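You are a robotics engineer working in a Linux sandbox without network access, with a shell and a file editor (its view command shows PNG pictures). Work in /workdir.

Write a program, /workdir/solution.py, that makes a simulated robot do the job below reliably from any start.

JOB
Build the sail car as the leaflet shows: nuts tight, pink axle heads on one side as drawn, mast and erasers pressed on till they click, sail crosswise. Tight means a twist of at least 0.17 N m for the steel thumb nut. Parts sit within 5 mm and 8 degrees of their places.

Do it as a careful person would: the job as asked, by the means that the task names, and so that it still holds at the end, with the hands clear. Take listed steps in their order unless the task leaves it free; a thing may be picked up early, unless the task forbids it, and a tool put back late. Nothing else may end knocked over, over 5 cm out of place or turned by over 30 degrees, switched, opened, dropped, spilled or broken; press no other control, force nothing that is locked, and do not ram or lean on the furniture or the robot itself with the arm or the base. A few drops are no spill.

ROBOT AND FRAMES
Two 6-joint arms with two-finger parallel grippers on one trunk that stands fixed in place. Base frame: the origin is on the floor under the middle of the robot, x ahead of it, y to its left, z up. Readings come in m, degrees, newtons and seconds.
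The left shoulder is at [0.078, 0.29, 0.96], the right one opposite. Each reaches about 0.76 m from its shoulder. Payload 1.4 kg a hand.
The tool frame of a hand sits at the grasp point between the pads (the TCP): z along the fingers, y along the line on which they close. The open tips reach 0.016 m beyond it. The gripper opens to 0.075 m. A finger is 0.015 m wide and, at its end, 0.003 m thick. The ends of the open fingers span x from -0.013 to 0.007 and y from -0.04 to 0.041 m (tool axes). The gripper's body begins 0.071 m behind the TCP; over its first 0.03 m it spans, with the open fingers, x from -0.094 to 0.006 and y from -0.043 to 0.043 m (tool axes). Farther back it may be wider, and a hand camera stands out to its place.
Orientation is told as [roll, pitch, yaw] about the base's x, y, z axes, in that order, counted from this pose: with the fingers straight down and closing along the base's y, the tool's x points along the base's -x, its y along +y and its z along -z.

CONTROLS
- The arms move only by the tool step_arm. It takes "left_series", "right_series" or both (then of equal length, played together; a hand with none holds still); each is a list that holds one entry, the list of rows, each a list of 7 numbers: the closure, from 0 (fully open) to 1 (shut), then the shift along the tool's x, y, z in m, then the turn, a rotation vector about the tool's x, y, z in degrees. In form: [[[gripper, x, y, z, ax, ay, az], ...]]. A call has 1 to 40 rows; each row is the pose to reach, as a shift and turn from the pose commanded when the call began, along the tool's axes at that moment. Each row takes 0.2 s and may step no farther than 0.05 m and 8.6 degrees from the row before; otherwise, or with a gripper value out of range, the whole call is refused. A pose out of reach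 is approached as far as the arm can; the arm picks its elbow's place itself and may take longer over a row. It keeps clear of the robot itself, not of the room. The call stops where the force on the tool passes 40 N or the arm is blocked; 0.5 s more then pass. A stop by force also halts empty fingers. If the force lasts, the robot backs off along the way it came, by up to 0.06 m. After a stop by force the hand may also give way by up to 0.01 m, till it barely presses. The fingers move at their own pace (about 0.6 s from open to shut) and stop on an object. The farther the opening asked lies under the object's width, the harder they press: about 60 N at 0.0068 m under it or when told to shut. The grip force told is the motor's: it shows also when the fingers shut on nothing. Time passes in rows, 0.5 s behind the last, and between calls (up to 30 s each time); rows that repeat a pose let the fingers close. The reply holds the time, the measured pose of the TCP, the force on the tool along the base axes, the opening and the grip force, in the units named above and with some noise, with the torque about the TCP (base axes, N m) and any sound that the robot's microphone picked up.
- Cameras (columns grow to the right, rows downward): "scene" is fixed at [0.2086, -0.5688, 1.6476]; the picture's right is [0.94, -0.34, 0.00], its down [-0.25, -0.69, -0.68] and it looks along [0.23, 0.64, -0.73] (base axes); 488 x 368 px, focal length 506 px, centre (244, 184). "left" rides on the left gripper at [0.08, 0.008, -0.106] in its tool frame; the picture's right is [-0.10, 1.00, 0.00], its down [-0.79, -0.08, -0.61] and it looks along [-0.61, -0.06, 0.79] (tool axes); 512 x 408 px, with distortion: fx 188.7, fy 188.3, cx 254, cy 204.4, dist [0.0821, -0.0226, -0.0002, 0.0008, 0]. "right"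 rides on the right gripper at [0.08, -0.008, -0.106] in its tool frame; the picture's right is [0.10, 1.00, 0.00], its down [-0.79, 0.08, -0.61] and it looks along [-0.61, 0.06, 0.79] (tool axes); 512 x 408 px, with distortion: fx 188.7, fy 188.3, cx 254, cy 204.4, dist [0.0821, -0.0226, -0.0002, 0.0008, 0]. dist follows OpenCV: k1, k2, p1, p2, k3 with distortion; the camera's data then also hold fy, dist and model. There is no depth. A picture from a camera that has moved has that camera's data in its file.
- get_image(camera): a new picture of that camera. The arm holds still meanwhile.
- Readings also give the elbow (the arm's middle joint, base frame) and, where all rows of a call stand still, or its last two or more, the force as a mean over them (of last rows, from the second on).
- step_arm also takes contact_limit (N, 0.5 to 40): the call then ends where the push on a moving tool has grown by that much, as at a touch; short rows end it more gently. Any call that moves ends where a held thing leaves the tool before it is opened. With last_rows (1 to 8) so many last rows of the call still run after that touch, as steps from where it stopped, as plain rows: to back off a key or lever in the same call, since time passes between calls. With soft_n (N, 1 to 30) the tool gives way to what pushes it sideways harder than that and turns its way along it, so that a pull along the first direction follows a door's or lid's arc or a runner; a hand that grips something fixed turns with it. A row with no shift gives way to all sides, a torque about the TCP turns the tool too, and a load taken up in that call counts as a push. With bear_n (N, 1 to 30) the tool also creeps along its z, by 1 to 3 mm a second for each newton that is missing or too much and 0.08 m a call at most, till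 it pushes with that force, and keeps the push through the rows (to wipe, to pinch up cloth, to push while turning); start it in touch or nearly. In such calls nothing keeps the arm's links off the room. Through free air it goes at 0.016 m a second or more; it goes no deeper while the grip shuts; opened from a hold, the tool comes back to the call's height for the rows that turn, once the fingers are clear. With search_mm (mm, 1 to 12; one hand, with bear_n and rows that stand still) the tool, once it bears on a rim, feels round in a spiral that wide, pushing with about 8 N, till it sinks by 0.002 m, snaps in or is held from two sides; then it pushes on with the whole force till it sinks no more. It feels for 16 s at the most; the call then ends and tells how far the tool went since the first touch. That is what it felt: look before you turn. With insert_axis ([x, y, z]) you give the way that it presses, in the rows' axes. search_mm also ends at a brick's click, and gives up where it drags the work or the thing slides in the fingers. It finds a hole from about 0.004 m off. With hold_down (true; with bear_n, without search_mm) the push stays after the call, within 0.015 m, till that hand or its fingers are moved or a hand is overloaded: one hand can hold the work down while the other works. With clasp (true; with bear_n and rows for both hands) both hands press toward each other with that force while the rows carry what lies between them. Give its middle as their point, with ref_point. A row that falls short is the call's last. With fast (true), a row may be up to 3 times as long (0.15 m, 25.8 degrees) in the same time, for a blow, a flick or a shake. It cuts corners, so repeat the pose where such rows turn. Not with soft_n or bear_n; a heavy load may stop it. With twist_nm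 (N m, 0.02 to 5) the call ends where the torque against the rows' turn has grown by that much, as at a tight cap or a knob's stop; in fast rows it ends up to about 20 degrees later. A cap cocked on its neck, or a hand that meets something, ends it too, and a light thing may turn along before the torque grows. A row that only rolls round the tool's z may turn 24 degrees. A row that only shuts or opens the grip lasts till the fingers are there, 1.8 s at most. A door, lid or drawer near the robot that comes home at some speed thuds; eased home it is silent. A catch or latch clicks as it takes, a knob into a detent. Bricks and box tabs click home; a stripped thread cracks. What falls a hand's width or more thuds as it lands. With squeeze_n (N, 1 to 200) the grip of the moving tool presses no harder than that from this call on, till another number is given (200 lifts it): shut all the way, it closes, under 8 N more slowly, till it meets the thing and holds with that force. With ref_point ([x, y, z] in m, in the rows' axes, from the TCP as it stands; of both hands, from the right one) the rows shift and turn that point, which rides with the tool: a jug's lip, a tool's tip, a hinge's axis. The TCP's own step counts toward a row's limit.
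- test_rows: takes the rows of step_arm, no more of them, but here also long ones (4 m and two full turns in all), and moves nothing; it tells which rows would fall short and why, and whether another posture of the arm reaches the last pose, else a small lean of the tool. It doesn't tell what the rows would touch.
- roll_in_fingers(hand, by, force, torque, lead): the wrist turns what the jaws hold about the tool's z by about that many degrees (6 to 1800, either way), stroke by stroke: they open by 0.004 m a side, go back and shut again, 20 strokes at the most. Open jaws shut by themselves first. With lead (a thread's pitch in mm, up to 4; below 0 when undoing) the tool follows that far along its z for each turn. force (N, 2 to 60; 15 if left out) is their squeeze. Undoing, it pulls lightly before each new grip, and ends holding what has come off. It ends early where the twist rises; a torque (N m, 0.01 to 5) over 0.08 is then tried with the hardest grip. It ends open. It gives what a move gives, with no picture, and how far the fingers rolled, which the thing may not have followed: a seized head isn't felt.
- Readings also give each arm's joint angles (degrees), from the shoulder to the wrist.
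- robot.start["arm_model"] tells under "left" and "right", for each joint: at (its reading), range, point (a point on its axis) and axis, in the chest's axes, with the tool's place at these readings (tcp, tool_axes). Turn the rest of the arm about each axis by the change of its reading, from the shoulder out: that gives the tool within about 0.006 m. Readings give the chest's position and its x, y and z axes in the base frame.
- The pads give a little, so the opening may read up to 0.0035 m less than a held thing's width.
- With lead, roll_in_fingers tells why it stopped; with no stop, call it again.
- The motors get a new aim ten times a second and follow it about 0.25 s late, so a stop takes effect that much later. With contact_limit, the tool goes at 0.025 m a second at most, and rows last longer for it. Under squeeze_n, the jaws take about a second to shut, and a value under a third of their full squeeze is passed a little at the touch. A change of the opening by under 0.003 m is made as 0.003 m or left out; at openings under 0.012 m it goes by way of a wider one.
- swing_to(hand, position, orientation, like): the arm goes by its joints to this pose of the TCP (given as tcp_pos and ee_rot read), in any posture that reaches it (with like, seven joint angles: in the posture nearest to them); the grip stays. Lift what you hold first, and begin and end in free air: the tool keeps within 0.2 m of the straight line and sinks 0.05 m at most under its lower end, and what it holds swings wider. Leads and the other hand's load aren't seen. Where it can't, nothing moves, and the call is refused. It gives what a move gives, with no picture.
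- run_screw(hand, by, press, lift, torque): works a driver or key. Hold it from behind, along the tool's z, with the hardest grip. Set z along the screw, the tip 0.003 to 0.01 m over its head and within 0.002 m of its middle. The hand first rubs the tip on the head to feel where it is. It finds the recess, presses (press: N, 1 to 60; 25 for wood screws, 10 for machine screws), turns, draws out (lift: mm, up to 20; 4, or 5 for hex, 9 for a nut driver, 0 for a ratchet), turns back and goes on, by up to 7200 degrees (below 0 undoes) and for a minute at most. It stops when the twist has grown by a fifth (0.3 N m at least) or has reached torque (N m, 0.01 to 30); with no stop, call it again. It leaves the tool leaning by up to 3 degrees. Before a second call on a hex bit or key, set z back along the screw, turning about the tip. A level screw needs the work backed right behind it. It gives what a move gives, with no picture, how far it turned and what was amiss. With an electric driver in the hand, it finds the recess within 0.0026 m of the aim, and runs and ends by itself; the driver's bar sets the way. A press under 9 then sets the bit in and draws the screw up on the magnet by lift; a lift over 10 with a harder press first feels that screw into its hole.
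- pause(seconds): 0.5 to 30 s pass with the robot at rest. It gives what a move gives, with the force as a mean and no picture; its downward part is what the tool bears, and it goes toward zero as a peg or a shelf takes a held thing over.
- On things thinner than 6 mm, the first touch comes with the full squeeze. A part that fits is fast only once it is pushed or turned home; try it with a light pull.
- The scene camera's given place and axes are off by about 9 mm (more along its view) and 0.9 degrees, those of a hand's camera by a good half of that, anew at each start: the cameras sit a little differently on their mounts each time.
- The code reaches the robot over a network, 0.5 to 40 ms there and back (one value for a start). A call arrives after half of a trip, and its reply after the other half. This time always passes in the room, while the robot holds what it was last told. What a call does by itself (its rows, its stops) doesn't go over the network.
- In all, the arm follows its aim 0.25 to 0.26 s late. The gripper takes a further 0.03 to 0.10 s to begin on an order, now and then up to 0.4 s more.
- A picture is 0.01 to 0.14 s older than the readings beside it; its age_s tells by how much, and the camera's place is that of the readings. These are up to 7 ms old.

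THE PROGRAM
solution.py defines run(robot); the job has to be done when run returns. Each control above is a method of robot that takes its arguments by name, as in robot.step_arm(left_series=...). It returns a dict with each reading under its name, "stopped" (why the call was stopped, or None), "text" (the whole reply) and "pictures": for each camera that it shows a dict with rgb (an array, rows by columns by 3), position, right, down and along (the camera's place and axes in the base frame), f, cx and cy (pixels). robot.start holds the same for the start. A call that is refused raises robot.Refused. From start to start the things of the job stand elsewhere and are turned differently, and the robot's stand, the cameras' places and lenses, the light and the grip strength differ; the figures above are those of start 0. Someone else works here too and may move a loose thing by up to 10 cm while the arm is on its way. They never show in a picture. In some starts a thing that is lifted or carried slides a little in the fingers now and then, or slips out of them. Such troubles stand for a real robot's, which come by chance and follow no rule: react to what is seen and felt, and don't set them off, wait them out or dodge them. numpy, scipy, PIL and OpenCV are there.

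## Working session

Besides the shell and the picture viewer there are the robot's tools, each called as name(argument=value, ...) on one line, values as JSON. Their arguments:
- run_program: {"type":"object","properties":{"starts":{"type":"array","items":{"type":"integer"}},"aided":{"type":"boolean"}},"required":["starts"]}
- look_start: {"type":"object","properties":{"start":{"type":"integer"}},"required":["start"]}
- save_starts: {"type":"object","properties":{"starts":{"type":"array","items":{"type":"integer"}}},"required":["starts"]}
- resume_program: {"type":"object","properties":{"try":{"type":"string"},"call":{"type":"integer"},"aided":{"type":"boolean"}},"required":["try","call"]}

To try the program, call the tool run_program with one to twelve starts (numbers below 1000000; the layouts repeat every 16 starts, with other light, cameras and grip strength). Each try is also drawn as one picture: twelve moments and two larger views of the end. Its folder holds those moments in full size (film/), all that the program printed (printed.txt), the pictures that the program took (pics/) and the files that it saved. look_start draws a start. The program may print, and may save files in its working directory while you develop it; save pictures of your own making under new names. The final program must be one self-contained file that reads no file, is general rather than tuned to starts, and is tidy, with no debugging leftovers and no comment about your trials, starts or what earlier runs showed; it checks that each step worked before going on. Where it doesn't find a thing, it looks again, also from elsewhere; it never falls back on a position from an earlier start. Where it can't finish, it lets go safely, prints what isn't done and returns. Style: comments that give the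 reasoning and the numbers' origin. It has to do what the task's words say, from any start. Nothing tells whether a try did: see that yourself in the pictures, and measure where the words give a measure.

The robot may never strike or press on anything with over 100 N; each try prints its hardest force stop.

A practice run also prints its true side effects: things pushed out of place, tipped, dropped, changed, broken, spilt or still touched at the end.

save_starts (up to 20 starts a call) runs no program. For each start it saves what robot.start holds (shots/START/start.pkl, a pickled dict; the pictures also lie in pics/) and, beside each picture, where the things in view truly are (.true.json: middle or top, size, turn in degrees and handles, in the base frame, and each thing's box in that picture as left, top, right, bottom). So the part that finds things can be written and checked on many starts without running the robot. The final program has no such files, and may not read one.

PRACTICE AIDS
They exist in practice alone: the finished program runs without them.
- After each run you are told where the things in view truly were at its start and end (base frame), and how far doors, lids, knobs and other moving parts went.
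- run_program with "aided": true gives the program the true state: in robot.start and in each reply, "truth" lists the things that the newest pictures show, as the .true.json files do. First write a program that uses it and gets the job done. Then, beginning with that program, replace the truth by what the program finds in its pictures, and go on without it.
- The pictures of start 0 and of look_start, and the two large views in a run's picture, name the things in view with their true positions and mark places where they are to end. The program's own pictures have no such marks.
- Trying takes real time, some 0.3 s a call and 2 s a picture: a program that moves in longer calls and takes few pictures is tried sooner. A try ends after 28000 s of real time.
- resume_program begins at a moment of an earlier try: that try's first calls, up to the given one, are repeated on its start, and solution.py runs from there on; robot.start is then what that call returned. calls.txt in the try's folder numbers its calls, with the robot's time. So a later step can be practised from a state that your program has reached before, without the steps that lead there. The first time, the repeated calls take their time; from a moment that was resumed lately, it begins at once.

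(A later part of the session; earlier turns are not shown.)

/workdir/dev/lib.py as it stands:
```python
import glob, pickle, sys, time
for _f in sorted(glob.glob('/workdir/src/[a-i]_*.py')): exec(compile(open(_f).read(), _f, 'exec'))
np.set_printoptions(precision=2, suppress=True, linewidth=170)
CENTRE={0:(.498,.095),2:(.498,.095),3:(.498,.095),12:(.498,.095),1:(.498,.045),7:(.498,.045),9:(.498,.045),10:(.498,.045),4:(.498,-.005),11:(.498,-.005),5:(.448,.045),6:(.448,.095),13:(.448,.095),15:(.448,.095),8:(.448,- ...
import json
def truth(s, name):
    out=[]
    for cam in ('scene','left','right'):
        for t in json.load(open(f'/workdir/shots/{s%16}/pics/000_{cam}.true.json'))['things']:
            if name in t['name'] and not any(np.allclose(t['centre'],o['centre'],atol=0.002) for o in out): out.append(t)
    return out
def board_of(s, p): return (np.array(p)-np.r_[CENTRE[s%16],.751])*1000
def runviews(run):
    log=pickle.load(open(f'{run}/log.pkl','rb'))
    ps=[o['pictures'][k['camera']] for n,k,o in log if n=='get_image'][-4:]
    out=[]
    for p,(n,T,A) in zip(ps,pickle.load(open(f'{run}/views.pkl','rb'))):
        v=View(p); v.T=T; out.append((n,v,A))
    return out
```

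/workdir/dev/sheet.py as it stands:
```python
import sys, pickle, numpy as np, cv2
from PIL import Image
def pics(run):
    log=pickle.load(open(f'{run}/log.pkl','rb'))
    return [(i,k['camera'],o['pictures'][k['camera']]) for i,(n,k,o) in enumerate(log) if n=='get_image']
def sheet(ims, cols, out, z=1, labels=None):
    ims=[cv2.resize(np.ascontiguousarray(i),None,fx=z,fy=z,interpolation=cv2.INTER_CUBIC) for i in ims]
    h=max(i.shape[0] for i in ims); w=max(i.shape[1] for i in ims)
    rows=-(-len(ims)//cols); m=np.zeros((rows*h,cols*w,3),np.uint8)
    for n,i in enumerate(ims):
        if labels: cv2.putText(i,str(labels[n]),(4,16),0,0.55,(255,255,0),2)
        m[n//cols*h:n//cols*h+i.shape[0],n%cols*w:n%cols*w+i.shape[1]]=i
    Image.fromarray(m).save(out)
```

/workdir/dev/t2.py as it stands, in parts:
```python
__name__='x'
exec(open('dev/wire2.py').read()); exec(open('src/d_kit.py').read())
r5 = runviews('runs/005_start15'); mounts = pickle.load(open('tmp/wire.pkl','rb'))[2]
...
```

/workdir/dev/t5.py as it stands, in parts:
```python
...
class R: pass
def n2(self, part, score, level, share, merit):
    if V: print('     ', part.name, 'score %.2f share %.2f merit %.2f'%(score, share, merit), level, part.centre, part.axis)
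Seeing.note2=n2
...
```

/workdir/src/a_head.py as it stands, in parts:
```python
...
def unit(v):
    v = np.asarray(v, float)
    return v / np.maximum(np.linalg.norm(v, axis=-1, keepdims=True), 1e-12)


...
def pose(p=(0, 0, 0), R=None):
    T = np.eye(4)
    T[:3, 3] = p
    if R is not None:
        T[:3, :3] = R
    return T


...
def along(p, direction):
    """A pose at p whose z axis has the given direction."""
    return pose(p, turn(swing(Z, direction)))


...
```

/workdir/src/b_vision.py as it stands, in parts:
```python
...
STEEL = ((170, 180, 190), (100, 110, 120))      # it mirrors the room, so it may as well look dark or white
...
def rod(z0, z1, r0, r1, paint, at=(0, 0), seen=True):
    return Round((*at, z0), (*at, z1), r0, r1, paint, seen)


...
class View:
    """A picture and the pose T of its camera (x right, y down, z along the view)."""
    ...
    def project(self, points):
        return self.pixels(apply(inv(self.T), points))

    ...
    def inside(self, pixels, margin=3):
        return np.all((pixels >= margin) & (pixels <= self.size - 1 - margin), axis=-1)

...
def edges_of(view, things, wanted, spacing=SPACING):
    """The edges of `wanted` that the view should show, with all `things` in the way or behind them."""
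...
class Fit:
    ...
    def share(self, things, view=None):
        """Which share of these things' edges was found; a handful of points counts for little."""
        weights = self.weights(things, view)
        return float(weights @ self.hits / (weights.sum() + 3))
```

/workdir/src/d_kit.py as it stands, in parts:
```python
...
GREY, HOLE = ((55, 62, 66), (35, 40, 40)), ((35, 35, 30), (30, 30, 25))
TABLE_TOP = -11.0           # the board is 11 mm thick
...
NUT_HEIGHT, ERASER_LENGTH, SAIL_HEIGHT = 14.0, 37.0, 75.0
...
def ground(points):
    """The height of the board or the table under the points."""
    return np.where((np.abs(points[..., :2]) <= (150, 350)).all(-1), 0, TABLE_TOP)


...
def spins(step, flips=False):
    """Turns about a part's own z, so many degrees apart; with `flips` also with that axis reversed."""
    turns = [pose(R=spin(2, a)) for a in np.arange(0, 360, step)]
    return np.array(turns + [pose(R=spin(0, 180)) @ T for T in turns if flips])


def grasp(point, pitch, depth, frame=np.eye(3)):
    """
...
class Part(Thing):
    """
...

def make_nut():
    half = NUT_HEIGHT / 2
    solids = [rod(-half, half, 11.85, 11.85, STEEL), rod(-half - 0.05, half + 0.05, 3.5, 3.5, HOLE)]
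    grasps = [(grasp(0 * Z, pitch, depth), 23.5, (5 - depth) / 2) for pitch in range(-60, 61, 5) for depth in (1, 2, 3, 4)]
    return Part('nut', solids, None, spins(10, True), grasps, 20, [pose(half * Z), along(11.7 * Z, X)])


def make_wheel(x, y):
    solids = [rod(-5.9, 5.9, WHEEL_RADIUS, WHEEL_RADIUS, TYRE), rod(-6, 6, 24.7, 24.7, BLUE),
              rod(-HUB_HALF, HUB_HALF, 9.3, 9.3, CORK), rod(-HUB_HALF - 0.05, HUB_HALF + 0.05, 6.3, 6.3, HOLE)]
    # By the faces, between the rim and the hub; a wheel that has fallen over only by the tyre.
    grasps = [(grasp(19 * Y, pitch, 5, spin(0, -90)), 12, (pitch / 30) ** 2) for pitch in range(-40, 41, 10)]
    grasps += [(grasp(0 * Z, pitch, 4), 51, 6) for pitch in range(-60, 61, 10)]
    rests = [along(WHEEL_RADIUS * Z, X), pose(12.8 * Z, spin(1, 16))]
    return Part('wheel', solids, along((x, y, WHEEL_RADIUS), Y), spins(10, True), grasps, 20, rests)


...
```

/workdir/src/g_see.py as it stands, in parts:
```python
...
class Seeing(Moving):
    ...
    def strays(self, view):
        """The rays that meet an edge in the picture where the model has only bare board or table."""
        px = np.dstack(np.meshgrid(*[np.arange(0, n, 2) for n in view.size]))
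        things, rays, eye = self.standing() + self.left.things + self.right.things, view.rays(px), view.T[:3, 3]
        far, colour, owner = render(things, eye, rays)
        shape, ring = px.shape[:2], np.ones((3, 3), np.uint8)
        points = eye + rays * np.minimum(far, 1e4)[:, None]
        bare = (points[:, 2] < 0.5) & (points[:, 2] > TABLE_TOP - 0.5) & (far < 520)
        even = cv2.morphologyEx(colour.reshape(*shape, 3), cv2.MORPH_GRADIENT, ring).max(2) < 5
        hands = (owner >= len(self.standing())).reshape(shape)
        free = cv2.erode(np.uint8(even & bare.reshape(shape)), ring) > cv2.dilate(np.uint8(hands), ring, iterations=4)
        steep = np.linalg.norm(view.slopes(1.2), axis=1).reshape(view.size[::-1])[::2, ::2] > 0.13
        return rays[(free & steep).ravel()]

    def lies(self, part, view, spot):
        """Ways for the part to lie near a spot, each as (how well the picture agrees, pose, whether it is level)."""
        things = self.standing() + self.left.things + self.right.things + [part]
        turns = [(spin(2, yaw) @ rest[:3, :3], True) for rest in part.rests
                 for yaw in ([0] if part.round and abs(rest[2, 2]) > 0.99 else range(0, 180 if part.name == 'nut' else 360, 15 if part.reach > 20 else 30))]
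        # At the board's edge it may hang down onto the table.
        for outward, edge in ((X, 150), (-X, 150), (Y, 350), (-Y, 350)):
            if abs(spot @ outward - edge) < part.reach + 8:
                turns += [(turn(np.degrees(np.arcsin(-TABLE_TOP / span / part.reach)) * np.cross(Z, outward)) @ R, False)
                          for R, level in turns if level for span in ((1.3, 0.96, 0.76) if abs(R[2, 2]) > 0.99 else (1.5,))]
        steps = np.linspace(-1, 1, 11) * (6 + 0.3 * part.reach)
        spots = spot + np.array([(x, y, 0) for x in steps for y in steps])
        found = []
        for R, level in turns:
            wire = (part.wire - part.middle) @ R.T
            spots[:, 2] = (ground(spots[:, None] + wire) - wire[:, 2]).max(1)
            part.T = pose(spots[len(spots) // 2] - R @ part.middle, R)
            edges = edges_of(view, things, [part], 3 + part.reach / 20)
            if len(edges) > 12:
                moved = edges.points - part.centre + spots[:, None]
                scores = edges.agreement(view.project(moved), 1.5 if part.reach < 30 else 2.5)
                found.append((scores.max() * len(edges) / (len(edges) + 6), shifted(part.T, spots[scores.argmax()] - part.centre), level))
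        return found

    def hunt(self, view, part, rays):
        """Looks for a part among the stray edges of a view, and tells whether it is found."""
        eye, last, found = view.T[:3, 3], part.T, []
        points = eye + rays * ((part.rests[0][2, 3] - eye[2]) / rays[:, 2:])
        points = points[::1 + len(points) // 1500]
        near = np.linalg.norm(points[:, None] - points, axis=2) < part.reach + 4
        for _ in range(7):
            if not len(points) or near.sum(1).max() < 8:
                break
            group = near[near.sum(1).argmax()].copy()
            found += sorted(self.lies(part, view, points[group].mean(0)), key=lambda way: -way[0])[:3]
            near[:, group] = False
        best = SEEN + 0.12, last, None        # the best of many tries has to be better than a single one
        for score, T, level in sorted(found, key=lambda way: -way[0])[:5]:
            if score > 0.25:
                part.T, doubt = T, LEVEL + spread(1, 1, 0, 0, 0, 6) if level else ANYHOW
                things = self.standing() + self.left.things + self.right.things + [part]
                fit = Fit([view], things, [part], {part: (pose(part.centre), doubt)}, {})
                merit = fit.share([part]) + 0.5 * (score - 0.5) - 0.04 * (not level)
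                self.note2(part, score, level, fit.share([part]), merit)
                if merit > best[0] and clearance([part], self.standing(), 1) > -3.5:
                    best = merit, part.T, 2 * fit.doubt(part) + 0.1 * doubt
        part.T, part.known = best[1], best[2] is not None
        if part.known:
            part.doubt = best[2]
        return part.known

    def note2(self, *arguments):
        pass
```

```bash
cd /workdir && cat > dev/t4.py <<'EOF'
exec(open('/workdir/dev/lib.py').read())
exec(open('/workdir/dev/sheet.py').read())
ims=[];L=[]
for run in ('runs/004_start15','runs/005_start15'):
  for i,cam,p in pics(run):
    if cam=='scene': continue
    v=View(p)
    for t in truth(15,'nut'):
        P=np.array(t['centre'])*1000; c=v.project(P); d=P-v.T[:3,3]
        if v.inside(c,15) and np.linalg.norm(d)<170 and unit(d)[2]>-0.7:
            ims.append(cv2.getRectSubPix(v.rgb.astype(np.uint8),(90,90),tuple(map(float,c)))); L.append('%d %d %.2f'%(i,np.linalg.norm(d),unit(d)[2]))
ims=ims[:9]
for s,k,P in ((13,1,(-181,24,-4)),(5,0,(-159,97,0)),(14,1,(-159,31,0))):
    v=runviews(glob.glob(f'runs/00[89]_start{s}')[0])[k][1]
    ims.append(cv2.getRectSubPix(v.rgb.astype(np.uint8),(90,90),tuple(map(float,v.project(np.array(P,float)))))); L.append(s)
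sheet(ims,4,'tmp/a.png',4,L)
EOF
python dev/t4.py
```

```text
(no output)
```

View /workdir/tmp/a.png

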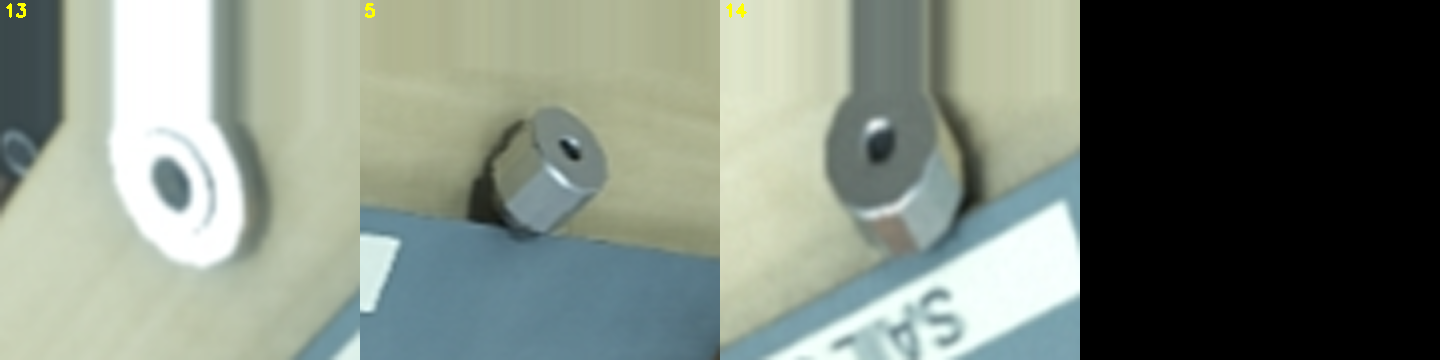

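```bash
cd /workdir && python - <<'EOF'
p='src/d_kit.py'; s=open(p).read()
a=s.index('def make_nut'); b=s.index('def make_wheel')
s=s[:a]+'''def make_nut():
    """A twelve-sided head, 10 mm high, on a boss. The origin lies halfway up the whole."""
    half = NUT_HEIGHT / 2
    solids = [rod(-3, half, 11.85, 11.85, STEEL), rod(-half, -3, 7, 7, STEEL), rod(-half - 0.05, half + 0.05, 3.5, 3.5, HOLE)]
    grasps = [(grasp(2 * Z, pitch, depth), 23.5, (6 - depth) / 2) for pitch in range(-180, 180, 5) for depth in (2, 4, 6)]
    return Part('nut', solids, None, spins(10), grasps, 20, [pose(half * Z), along(half * Z, -Z), along(11.7 * Z, X)])


'''+s[b:]
open(p,'w').write(s)
p='src/g_see.py'; s=open(p).read()
s=s.replace("range(0, 180 if part.name == 'nut' else 360, 15","range(0, 360, 15")
s=s.replace("bare = (points[:, 2] < 0.5) & (points[:, 2] > TABLE_TOP - 0.5) & (far < 520)","bare = (np.abs(points[:, 2] - ground(points)) < 0.1) & (far < 520)")
s=s.replace('''                merit = fit.share([part]) + 0.5 * (score - 0.5) - 0.04 * (not level)
                self.note2(part, score, level, fit.share([part]), merit)
''','''                # Edges that something else accounts for, such as the label's, can add up to a likeness as well.
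                outline = view.project(edges_of(view, things, [part]).points)
                fresh = (np.linalg.norm(outline[:, None] - view.project(eye + rays), axis=2) < 2).any(1)
                merit = 0.6 * fit.share([part]) + 0.3 * score + 0.4 * fresh.sum() / (len(fresh) + 6) - 0.04 * (not level)
                self.note2(part, score, level, fit.share([part]), merit, fresh.mean())
''')
open(p,'w').write(s)
p='dev/t5.py'; s=open(p).read()
s=s.replace("share, merit):","share, merit, fresh):").replace("merit %.2f'%(score, share, merit)","merit %.2f fresh %.2f'%(score, share, merit, fresh)")
open(p,'w').write(s)
EOF
timeout 400 python -u dev/t5.py 0 5 13
```

```text
0 [array([-141.,   23.,    7.]), array([-159.,  -38.,    1.]), array([-15., -75.,   8.])] [0, 54, 90]
      nut score 0.44 share 0.10 merit 0.50 fresh 0.87 True [ -4.44 -74.    11.86] [-0.48 -0.88 -0.  ]
      nut score 0.43 share 0.48 merit 0.45 fresh 0.10 True [-131.11 -180.9    11.84] [-0.02  1.   -0.  ]
      nut score 0.42 share 0.04 merit 0.46 fresh 0.89 True [ -4.03 -77.3   11.86] [-0.88 -0.48  0.  ]
      nut score 0.41 share 0.45 merit 0.56 fresh 0.46 True [-154.64  -44.38   11.84] [1.   0.01 0.  ]
      nut score 0.40 share 0.23 merit 0.31 fresh 0.24 False [-130.12 -178.97   11.64] [-0.    0.98 -0.19]
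      nut score 0.44 share 0.10 merit 0.50 fresh 0.87 True [ -4.44 -74.    11.86] [-0.48 -0.88 -0.  ]
      nut score 0.43 share 0.48 merit 0.45 fresh 0.10 True [-131.11 -180.9    11.84] [-0.02  1.   -0.  ]
      nut score 0.42 share 0.04 merit 0.46 fresh 0.89 True [ -4.03 -77.3   11.86] [-0.88 -0.48  0.  ]
      nut score 0.41 share 0.45 merit 0.56 fresh 0.46 True [-154.64  -44.38   11.84] [1.   0.01 0.  ]
      nut score 0.40 share 0.23 merit 0.31 fresh 0.24 False [-130.12 -178.97   11.64] [-0.    0.98 -0.19]
      mast eraser score 0.64 share 0.53 merit 0.84 fresh 1.00 True [-16.09 -75.67   8.29] [-0.98  0.21  0.  ]
      mast eraser score 0.46 share 0.37 merit 0.70 fresh 1.00 True [-16.22 -75.8    8.29] [-1.   0.1  0. ]
      mast eraser score 0.44 share 0.44 merit 0.72 fresh 0.92 True [-10.22 -76.56   8.31] [ 0.98 -0.19  0.  ]
   0 mast eraser [-16.09 -75.67   8.29] [-0.98  0.21  0.  ] err 1.3 [1.16 0.99 0.43 0.72 0.72 5.06]
  t 3.3 242
      nut score 0.49 share 0.70 merit 0.55 fresh 0.06 False [-138.69   23.66    9.64] [-0.34  0.03  0.94]
      nut score 0.46 share 0.22 merit 0.51 fresh 0.69 True [ -9.93 -70.8   11.83] [-0.01 -1.    0.  ]
      nut score 0.46 share 0.60 merit 0.70 fresh 0.65 False [-160.91  -34.48    7.98] [0.86 0.46 0.23]
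      nut score 0.45 share 0.14 merit 0.51 fresh 0.82 True [ -8.84 -72.15  11.84] [ 0.51 -0.86 -0.  ]
      nut score 0.45 share 0.30 merit 0.61 fresh 0.86 True [-11.46 -74.13  11.82] [-0.  1. -0.]
   1 nut [-160.91  -34.48    7.98] [0.86 0.46 0.23] err 8.0 [0.71 1.38 1.91 7.98 6.09 5.25]
      nut score 0.49 share 0.70 merit 0.55 fresh 0.06 False [-138.69   23.66    9.64] [-0.34  0.03  0.94]
      nut score 0.46 share 0.22 merit 0.51 fresh 0.69 True [ -9.93 -70.8   11.83] [-0.01 -1.    0.  ]
      nut score 0.45 share 0.14 merit 0.51 fresh 0.82 True [ -8.84 -72.15  11.84] [ 0.51 -0.86 -0.  ]
      nut score 0.45 share 0.30 merit 0.61 fresh 0.86 True [-11.46 -74.13  11.82] [-0.  1. -0.]
      nut score 0.43 share 0.18 merit 0.31 fresh 0.22 True [-128.73 -172.93    7.03] [ 0. -0. -1.]
      mast eraser score 0.59 share 0.57 merit 0.72 fresh 0.62 True [-15.6  -75.     8.29] [-0.98  0.21  0.  ]
      mast eraser score 0.48 share 0.52 merit 0.66 fresh 0.63 True [-16.26 -74.39   8.31] [-0.99  0.1  -0.  ]
      mast eraser score 0.46 share 0.21 merit 0.51 fresh 0.80 True [-12.91 -74.85   8.29] [-0.86  0.51  0.  ]
   1 mast eraser [-15.6  -75.     8.29] [-0.98  0.21  0.  ] err 0.7 [1.18 1.15 0.43 0.72 0.72 5.17]
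  t 2.9 174
      nut score 0.55 share 0.23 merit 0.34 fresh 0.09 True [-59.3   57.01  11.85] [ 0.12 -0.99 -0.  ]
      nut score 0.51 share 0.56 merit 0.50 fresh 0.04 True [-64.94  54.09  11.84] [ 0.02  1.   -0.  ]
      nut score 0.47 share 0.31 merit 0.35 fresh 0.05 True [52.18 54.13 11.84] [-0.02  1.   -0.  ]
      nut score 0.44 share 0.83 merit 0.84 fresh 0.72 False [-154.15  -33.07    6.65] [-0.84  0.03  0.54]
      nut score 0.42 share 0.13 merit 0.24 fresh 0.11 True [52.48 56.58 11.86] [-0.01 -1.   -0.  ]
   2 nut [-154.15  -33.07    6.65] [-0.84  0.03  0.54] err 8.9 [1.44 1.45 1.74 8.43 5.16 6.58]
      nut score 0.55 share 0.23 merit 0.34 fresh 0.09 True [-59.3   57.01  11.85] [ 0.12 -0.99 -0.  ]
      nut score 0.51 share 0.56 merit 0.50 fresh 0.04 True [-64.94  54.09  11.84] [ 0.02  1.   -0.  ]
      nut score 0.47 share 0.31 merit 0.35 fresh 0.05 True [52.18 54.13 11.84] [-0.02  1.   -0.  ]
      nut score 0.42 share 0.13 merit 0.24 fresh 0.11 True [52.48 56.58 11.86] [-0.01 -1.   -0.  ]
      nut score 0.42 share 0.56 merit 0.46 fresh 0.00 True [-14.23  36.97  11.85] [-0.01  1.    0.  ]
  t 2.4 96
      nut score 0.32 share 0.28 merit 0.51 fresh 0.67 True [-11.08 -80.07  11.78] [ 0.03 -1.   -0.  ]
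      nut score 0.30 share 0.26 merit 0.25 fresh 0.02 True [-17.51 -38.43  11.84] [ 0.05 -1.    0.  ]
      nut score 0.30 share 0.17 merit 0.38 fresh 0.50 True [ -8.27 -78.96   7.01] [ 0. -0. -1.]
      nut score 0.30 share 0.17 merit 0.38 fresh 0.51 True [ -7.8  -77.8    7.04] [-0.  0.  1.]
      nut score 0.29 share 0.27 merit 0.27 fresh 0.05 True [-44.64 -38.23  11.85] [ 0.02  1.   -0.  ]
      nut score 0.32 share 0.28 merit 0.51 fresh 0.67 True [-11.08 -80.07  11.78] [ 0.03 -1.   -0.  ]
      nut score 0.30 share 0.26 merit 0.25 fresh 0.02 True [-17.51 -38.43  11.84] [ 0.05 -1.    0.  ]
      nut score 0.30 share 0.17 merit 0.38 fresh 0.50 True [ -8.27 -78.96   7.01] [ 0. -0. -1.]
      nut score 0.30 share 0.17 merit 0.38 fresh 0.51 True [ -7.8  -77.8    7.04] [-0.  0.  1.]
      nut score 0.29 share 0.27 merit 0.27 fresh 0.05 True [-44.64 -38.23  11.85] [ 0.02  1.   -0.  ]
      mast eraser score 0.52 share 0.78 merit 0.99 fresh 1.00 True [-15.82 -75.44   8.27] [-0.98  0.2  -0.  ]
      mast eraser score 0.43 share 0.57 merit 0.79 fresh 0.87 True [ -8.32 -76.96   8.28] [ 0.98 -0.2   0.  ]
      mast eraser score 0.36 share 0.77 merit 0.93 fresh 1.00 True [-15.85 -75.49   8.31] [-0.98  0.19  0.  ]
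   3 mast eraser [-15.82 -75.44   8.27] [-0.98  0.2  -0.  ] err 1.0 [0.68 0.65 0.43 0.72 0.72 2.53]
  t 1.7 263
13 [array([-147.,  -73.,    7.]), array([-181.,   24.,   -4.]), array([163., -27.,   3.])] [0, 180, 70]
      nut score 0.55 share 0.75 merit 0.87 fresh 0.69 True [-146.87  -73.01    7.05] [-0. -0.  1.]
      nut score 0.46 share 0.82 merit 0.82 fresh 0.61 False [-143.99  -73.04    9.47] [-0.37 -0.07  0.92]
      nut score 0.44 share 0.30 merit 0.39 fresh 0.20 True [-130.6  -176.86   11.85] [-0. -1.  0.]
      nut score 0.44 share 0.49 merit 0.45 fresh 0.07 True [-129.45 -180.42   11.85] [-0.01  1.   -0.  ]
      nut score 0.41 share 0.19 merit 0.25 fresh 0.14 False [-113.56 -177.65   11.81] [-0.02 -1.    0.08]
   0 nut [-146.87  -73.01    7.05] [-0. -0.  1.] err 0.1 [0.62 0.62 0.43 0.72 0.72 9.72]
      nut score 0.44 share 0.30 merit 0.39 fresh 0.20 True [-130.6  -176.86   11.85] [-0. -1.  0.]
      nut score 0.44 share 0.49 merit 0.45 fresh 0.07 True [-129.45 -180.42   11.85] [-0.01  1.   -0.  ]
      nut score 0.41 share 0.19 merit 0.25 fresh 0.14 False [-113.56 -177.65   11.81] [-0.02 -1.    0.08]
      nut score 0.27 share 0.30 merit 0.34 fresh 0.22 True [-111.8   173.44   11.86] [-0.88 -0.47 -0.  ]
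  t 2.0 58
      nut score 0.66 share 0.88 merit 0.95 fresh 0.62 True [-146.89  -72.72    7.05] [0. 0. 1.]
      nut score 0.65 share 0.58 merit 0.91 fresh 1.00 True [-180.31   25.67   -3.96] [-0. -0.  1.]
      nut score 0.45 share 0.79 merit 0.91 fresh 0.80 True [-180.63   24.38   -3.91] [-0. -0. -1.]
      nut score 0.45 share 0.57 merit 0.66 fresh 0.60 False [-144.79  -71.02    9.42] [-0.35 -0.01  0.94]
      nut score 0.44 share 0.74 merit 0.76 fresh 0.50 True [-146.72  -75.82    7.09] [-0. -0. -1.]
   1 nut [-146.89  -72.72    7.05] [0. 0. 1.] err 0.3 [0.66 0.74 0.43 0.7  0.72 9.72]
      nut score 0.65 share 0.58 merit 0.91 fresh 1.00 True [-180.31   25.67   -3.96] [-0. -0.  1.]
      nut score 0.45 share 0.79 merit 0.91 fresh 0.80 True [-180.63   24.38   -3.91] [-0. -0. -1.]
      nut score 0.43 share 0.19 merit 0.32 fresh 0.22 True [-129.82 -171.01    7.04] [-0. -0. -1.]
      nut score 0.43 share 0.29 merit 0.55 fresh 0.77 False [-176.87   25.92   -1.17] [-0.52  0.11  0.85]
      nut score 0.37 share 0.13 merit 0.30 fresh 0.33 True [-130.66 -167.95    7.01] [-0.  0.  1.]
   1 nut [-180.31   25.67   -3.96] [-0. -0.  1.] err 1.8 [0.63 0.64 0.43 0.71 0.72 9.72]
  t 2.5 110
      nut score 0.45 share 0.32 merit 0.34 fresh 0.04 True [-64.09  54.76  11.86] [-0.01  1.   -0.  ]
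      nut score 0.44 share 0.06 merit 0.25 fresh 0.22 True [-126.5  -172.96    7.04] [ 0. -0. -1.]
      nut score 0.44 share 0.31 merit 0.33 fresh 0.03 True [-60.72  56.62  11.83] [ 0.01 -1.    0.  ]
      nut score 0.42 share 0.43 merit 0.52 fresh 0.39 True [ -93.93 -175.53    7.08] [-0. -0.  1.]
      nut score 0.42 share 0.28 merit 0.30 fresh 0.01 True [-33.66  50.19  11.86] [1.   0.01 0.  ]
      nut score 0.45 share 0.32 merit 0.34 fresh 0.04 True [-64.09  54.76  11.86] [-0.01  1.   -0.  ]
      nut score 0.44 share 0.06 merit 0.25 fresh 0.22 True [-126.5  -172.96    7.04] [ 0. -0. -1.]
      nut score 0.44 share 0.31 merit 0.33 fresh 0.03 True [-60.72  56.62  11.83] [ 0.01 -1.    0.  ]
      nut score 0.42 share 0.43 merit 0.52 fresh 0.39 True [ -93.93 -175.53    7.08] [-0. -0.  1.]
      nut score 0.42 share 0.28 merit 0.30 fresh 0.01 True [-33.66  50.19  11.86] [1.   0.01 0.  ]
  t 3.1 214
      nut score 0.28 share 0.31 merit 0.33 fresh 0.18 True [129.88 174.54  11.9 ] [-0.86 -0.5  -0.  ]
      nut score 0.28 share 0.35 merit 0.35 fresh 0.16 True [125.73 172.56  11.92] [ 0.85  0.53 -0.  ]
      nut score 0.26 share 0.26 merit 0.27 fresh 0.09 True [119.89 163.59  11.9 ] [-0.02 -1.    0.  ]
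      nut score 0.28 share 0.31 merit 0.33 fresh 0.18 True [129.88 174.54  11.9 ] [-0.86 -0.5  -0.  ]
      nut score 0.28 share 0.35 merit 0.35 fresh 0.16 True [125.73 172.56  11.92] [ 0.85  0.53 -0.  ]
      nut score 0.26 share 0.26 merit 0.27 fresh 0.09 True [119.89 163.59  11.9 ] [-0.02 -1.    0.  ]
  t 1.2 26
5 [array([-159.,   97.,    0.]), array([-145., -116.,    7.]), array([-87., -73.,   8.])] [49, 0, 90]
      nut score 0.67 share 0.88 merit 1.00 fresh 0.73 True [-145.02 -115.71    7.07] [-0.  0. -1.]
      nut score 0.65 share 0.94 merit 1.09 fresh 0.88 True [-145.06 -115.94    7.06] [ 0. -0.  1.]
      nut score 0.62 share 0.93 merit 1.03 fresh 0.88 False [-144.77 -115.65    8.97] [-0.03 -0.08  1.  ]
      nut score 0.50 share 0.39 merit 0.39 fresh 0.02 True [-69.35 -57.14  11.86] [-0.04  1.   -0.  ]
      nut score 0.48 share 0.19 merit 0.59 fresh 0.93 True [-95.06 -75.58  11.84] [-0.03 -1.   -0.  ]
   0 nut [-145.06 -115.94    7.06] [ 0. -0.  1.] err 0.1 [0.61 0.61 0.43 0.72 0.71 9.71]
      nut score 0.57 share 0.93 merit 0.69 fresh 0.00 False [-144.74 -115.74    9.04] [-0.04 -0.07  1.  ]
      nut score 0.56 share 0.83 merit 0.68 fresh 0.14 False [-141.11 -115.59    9.63] [-0.45 -0.08  0.89]
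      nut score 0.51 share 0.47 merit 0.40 fresh 0.00 False [-143.01 -115.94   11.02] [-0.81 -0.05  0.58]
      nut score 0.50 share 0.39 merit 0.39 fresh 0.02 True [-69.35 -57.14  11.86] [-0.04  1.   -0.  ]
      nut score 0.48 share 0.19 merit 0.59 fresh 0.93 True [-95.06 -75.58  11.84] [-0.03 -1.   -0.  ]
      mast eraser score 0.51 share 0.46 merit 0.73 fresh 0.84 True [-88.98 -72.85   8.29] [-0.99 -0.11 -0.  ]
      mast eraser score 0.49 share 0.59 merit 0.84 fresh 0.93 True [-87.12 -72.76   8.27] [1.   0.09 0.  ]
      mast eraser score 0.49 share 0.41 merit 0.69 fresh 0.83 True [-88.84 -73.11   8.29] [-0.99 -0.17  0.  ]
   0 mast eraser [-87.12 -72.76   8.27] [1.   0.09 0.  ] err 0.4 [0.85 0.75 0.43 0.72 0.72 2.97]
  t 3.4 355
      nut score 0.60 share 0.87 merit 0.94 fresh 0.65 True [-145.02 -115.84    7.04] [0. 0. 1.]
      nut score 0.50 share 0.70 merit 0.72 fresh 0.54 False [-144.47 -124.82   11.6 ] [-0.05  1.   -0.01]
      nut score 0.49 share 0.21 merit 0.63 fresh 1.00 True [-95.32 -63.97  11.85] [ 0.01 -1.   -0.  ]
      nut score 0.49 share 0.69 merit 0.77 fresh 0.58 True [-144.52 -124.37   11.89] [-0.05  1.   -0.  ]
      nut score 0.46 share 0.19 merit 0.60 fresh 1.00 True [-95.06 -69.51   7.03] [-0. -0.  1.]
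   1 nut [-145.02 -115.84    7.04] [0. 0. 1.] err 0.2 [0.69 0.82 0.43 0.7  0.72 9.72]
      nut score 0.49 share 0.21 merit 0.63 fresh 1.00 True [-95.32 -63.97  11.85] [ 0.01 -1.   -0.  ]
      nut score 0.46 share 0.19 merit 0.60 fresh 1.00 True [-95.06 -69.51   7.03] [-0. -0.  1.]
      nut score 0.46 share 0.28 merit 0.60 fresh 0.83 True [-82.56 -69.01  11.81] [-0.01  1.   -0.  ]
      nut score 0.44 share 0.18 merit 0.32 fresh 0.23 True [-128.51 -172.67    7.02] [-0. -0. -1.]
      nut score 0.36 share 0.28 merit 0.36 fresh 0.24 True [-131.52 -170.24   11.82] [ 0.5  -0.87  0.  ]
   1 nut [-95.32 -63.97  11.85] [ 0.01 -1.   -0.  ] err 72.1 [1.32 1.25 0.43 0.72 0.72 8.72]
      mast eraser score 0.52 share 0.53 merit 0.58 fresh 0.30 True [-86.89 -71.45   8.31] [ 1.   -0.04  0.  ]
      mast eraser score 0.42 share 0.48 merit 0.52 fresh 0.30 True [-86.6  -73.39   8.3 ] [0.98 0.21 0.  ]
      mast eraser score 0.38 share 0.37 merit 0.43 fresh 0.30 True [-85.66 -73.61   8.32] [-0.88 -0.47 -0.  ]
  t 2.5 111
      nut score 0.45 share 0.33 merit 0.46 fresh 0.34 True [ 6.54 50.54 11.84] [ 0.07 -1.    0.  ]
      nut score 0.39 share 0.31 merit 0.44 fresh 0.38 True [16.67 46.62 11.87] [-0.06  1.    0.  ]
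      nut score 0.39 share 0.41 merit 0.36 fresh 0.00 True [20.26 40.04 11.86] [-0.46 -0.89  0.  ]
      nut score 0.34 share 0.05 merit 0.16 fresh 0.08 True [113.37 259.59  11.83] [ 0.86  0.5  -0.  ]
      nut score 0.32 share 0.16 merit 0.25 fresh 0.15 True [123.25 273.92  11.87] [1.   0.02 0.  ]
      nut score 0.45 share 0.33 merit 0.46 fresh 0.34 True [ 6.54 50.54 11.84] [ 0.07 -1.    0.  ]
      nut score 0.39 share 0.31 merit 0.44 fresh 0.38 True [16.67 46.62 11.87] [-0.06  1.    0.  ]
      nut score 0.39 share 0.41 merit 0.36 fresh 0.00 True [20.26 40.04 11.86] [-0.46 -0.89  0.  ]
      nut score 0.34 share 0.05 merit 0.16 fresh 0.08 True [113.37 259.59  11.83] [ 0.86  0.5  -0.  ]
      nut score 0.32 share 0.16 merit 0.25 fresh 0.15 True [123.25 273.92  11.87] [1.   0.02 0.  ]
  t 1.6 102
      nut score 0.37 share 0.31 merit 0.30 fresh 0.00 True [ 119.93 -237.76   11.87] [0.49 0.87 0.  ]
      nut score 0.33 share 0.23 merit 0.28 fresh 0.11 True [-34.34 -37.49  11.84] [-0.01  1.    0.  ]
      nut score 0.32 share 0.48 merit 0.47 fresh 0.27 True [-34.65 -27.44  11.85] [0.5  0.87 0.  ]
      nut score 0.32 share 0.42 merit 0.34 fresh 0.00 True [-38.15 -33.62  11.82] [ 0.01 -1.   -0.  ]
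      nut score 0.31 share 0.49 merit 0.40 fresh 0.05 True [ 123.9  -235.4    11.86] [-0.49 -0.87 -0.  ]
      nut score 0.37 share 0.31 merit 0.30 fresh 0.00 True [ 119.93 -237.76   11.87] [0.49 0.87 0.  ]
      nut score 0.33 share 0.23 merit 0.28 fresh 0.11 True [-34.34 -37.49  11.84] [-0.01  1.    0.  ]
      nut score 0.32 share 0.48 merit 0.47 fresh 0.27 True [-34.65 -27.44  11.85] [0.5  0.87 0.  ]
      nut score 0.32 share 0.42 merit 0.34 fresh 0.00 True [-38.15 -33.62  11.82] [ 0.01 -1.   -0.  ]
      nut score 0.31 share 0.49 merit 0.40 fresh 0.05 True [ 123.9  -235.4    11.86] [-0.49 -0.87 -0.  ]
  t 1.7 40
```

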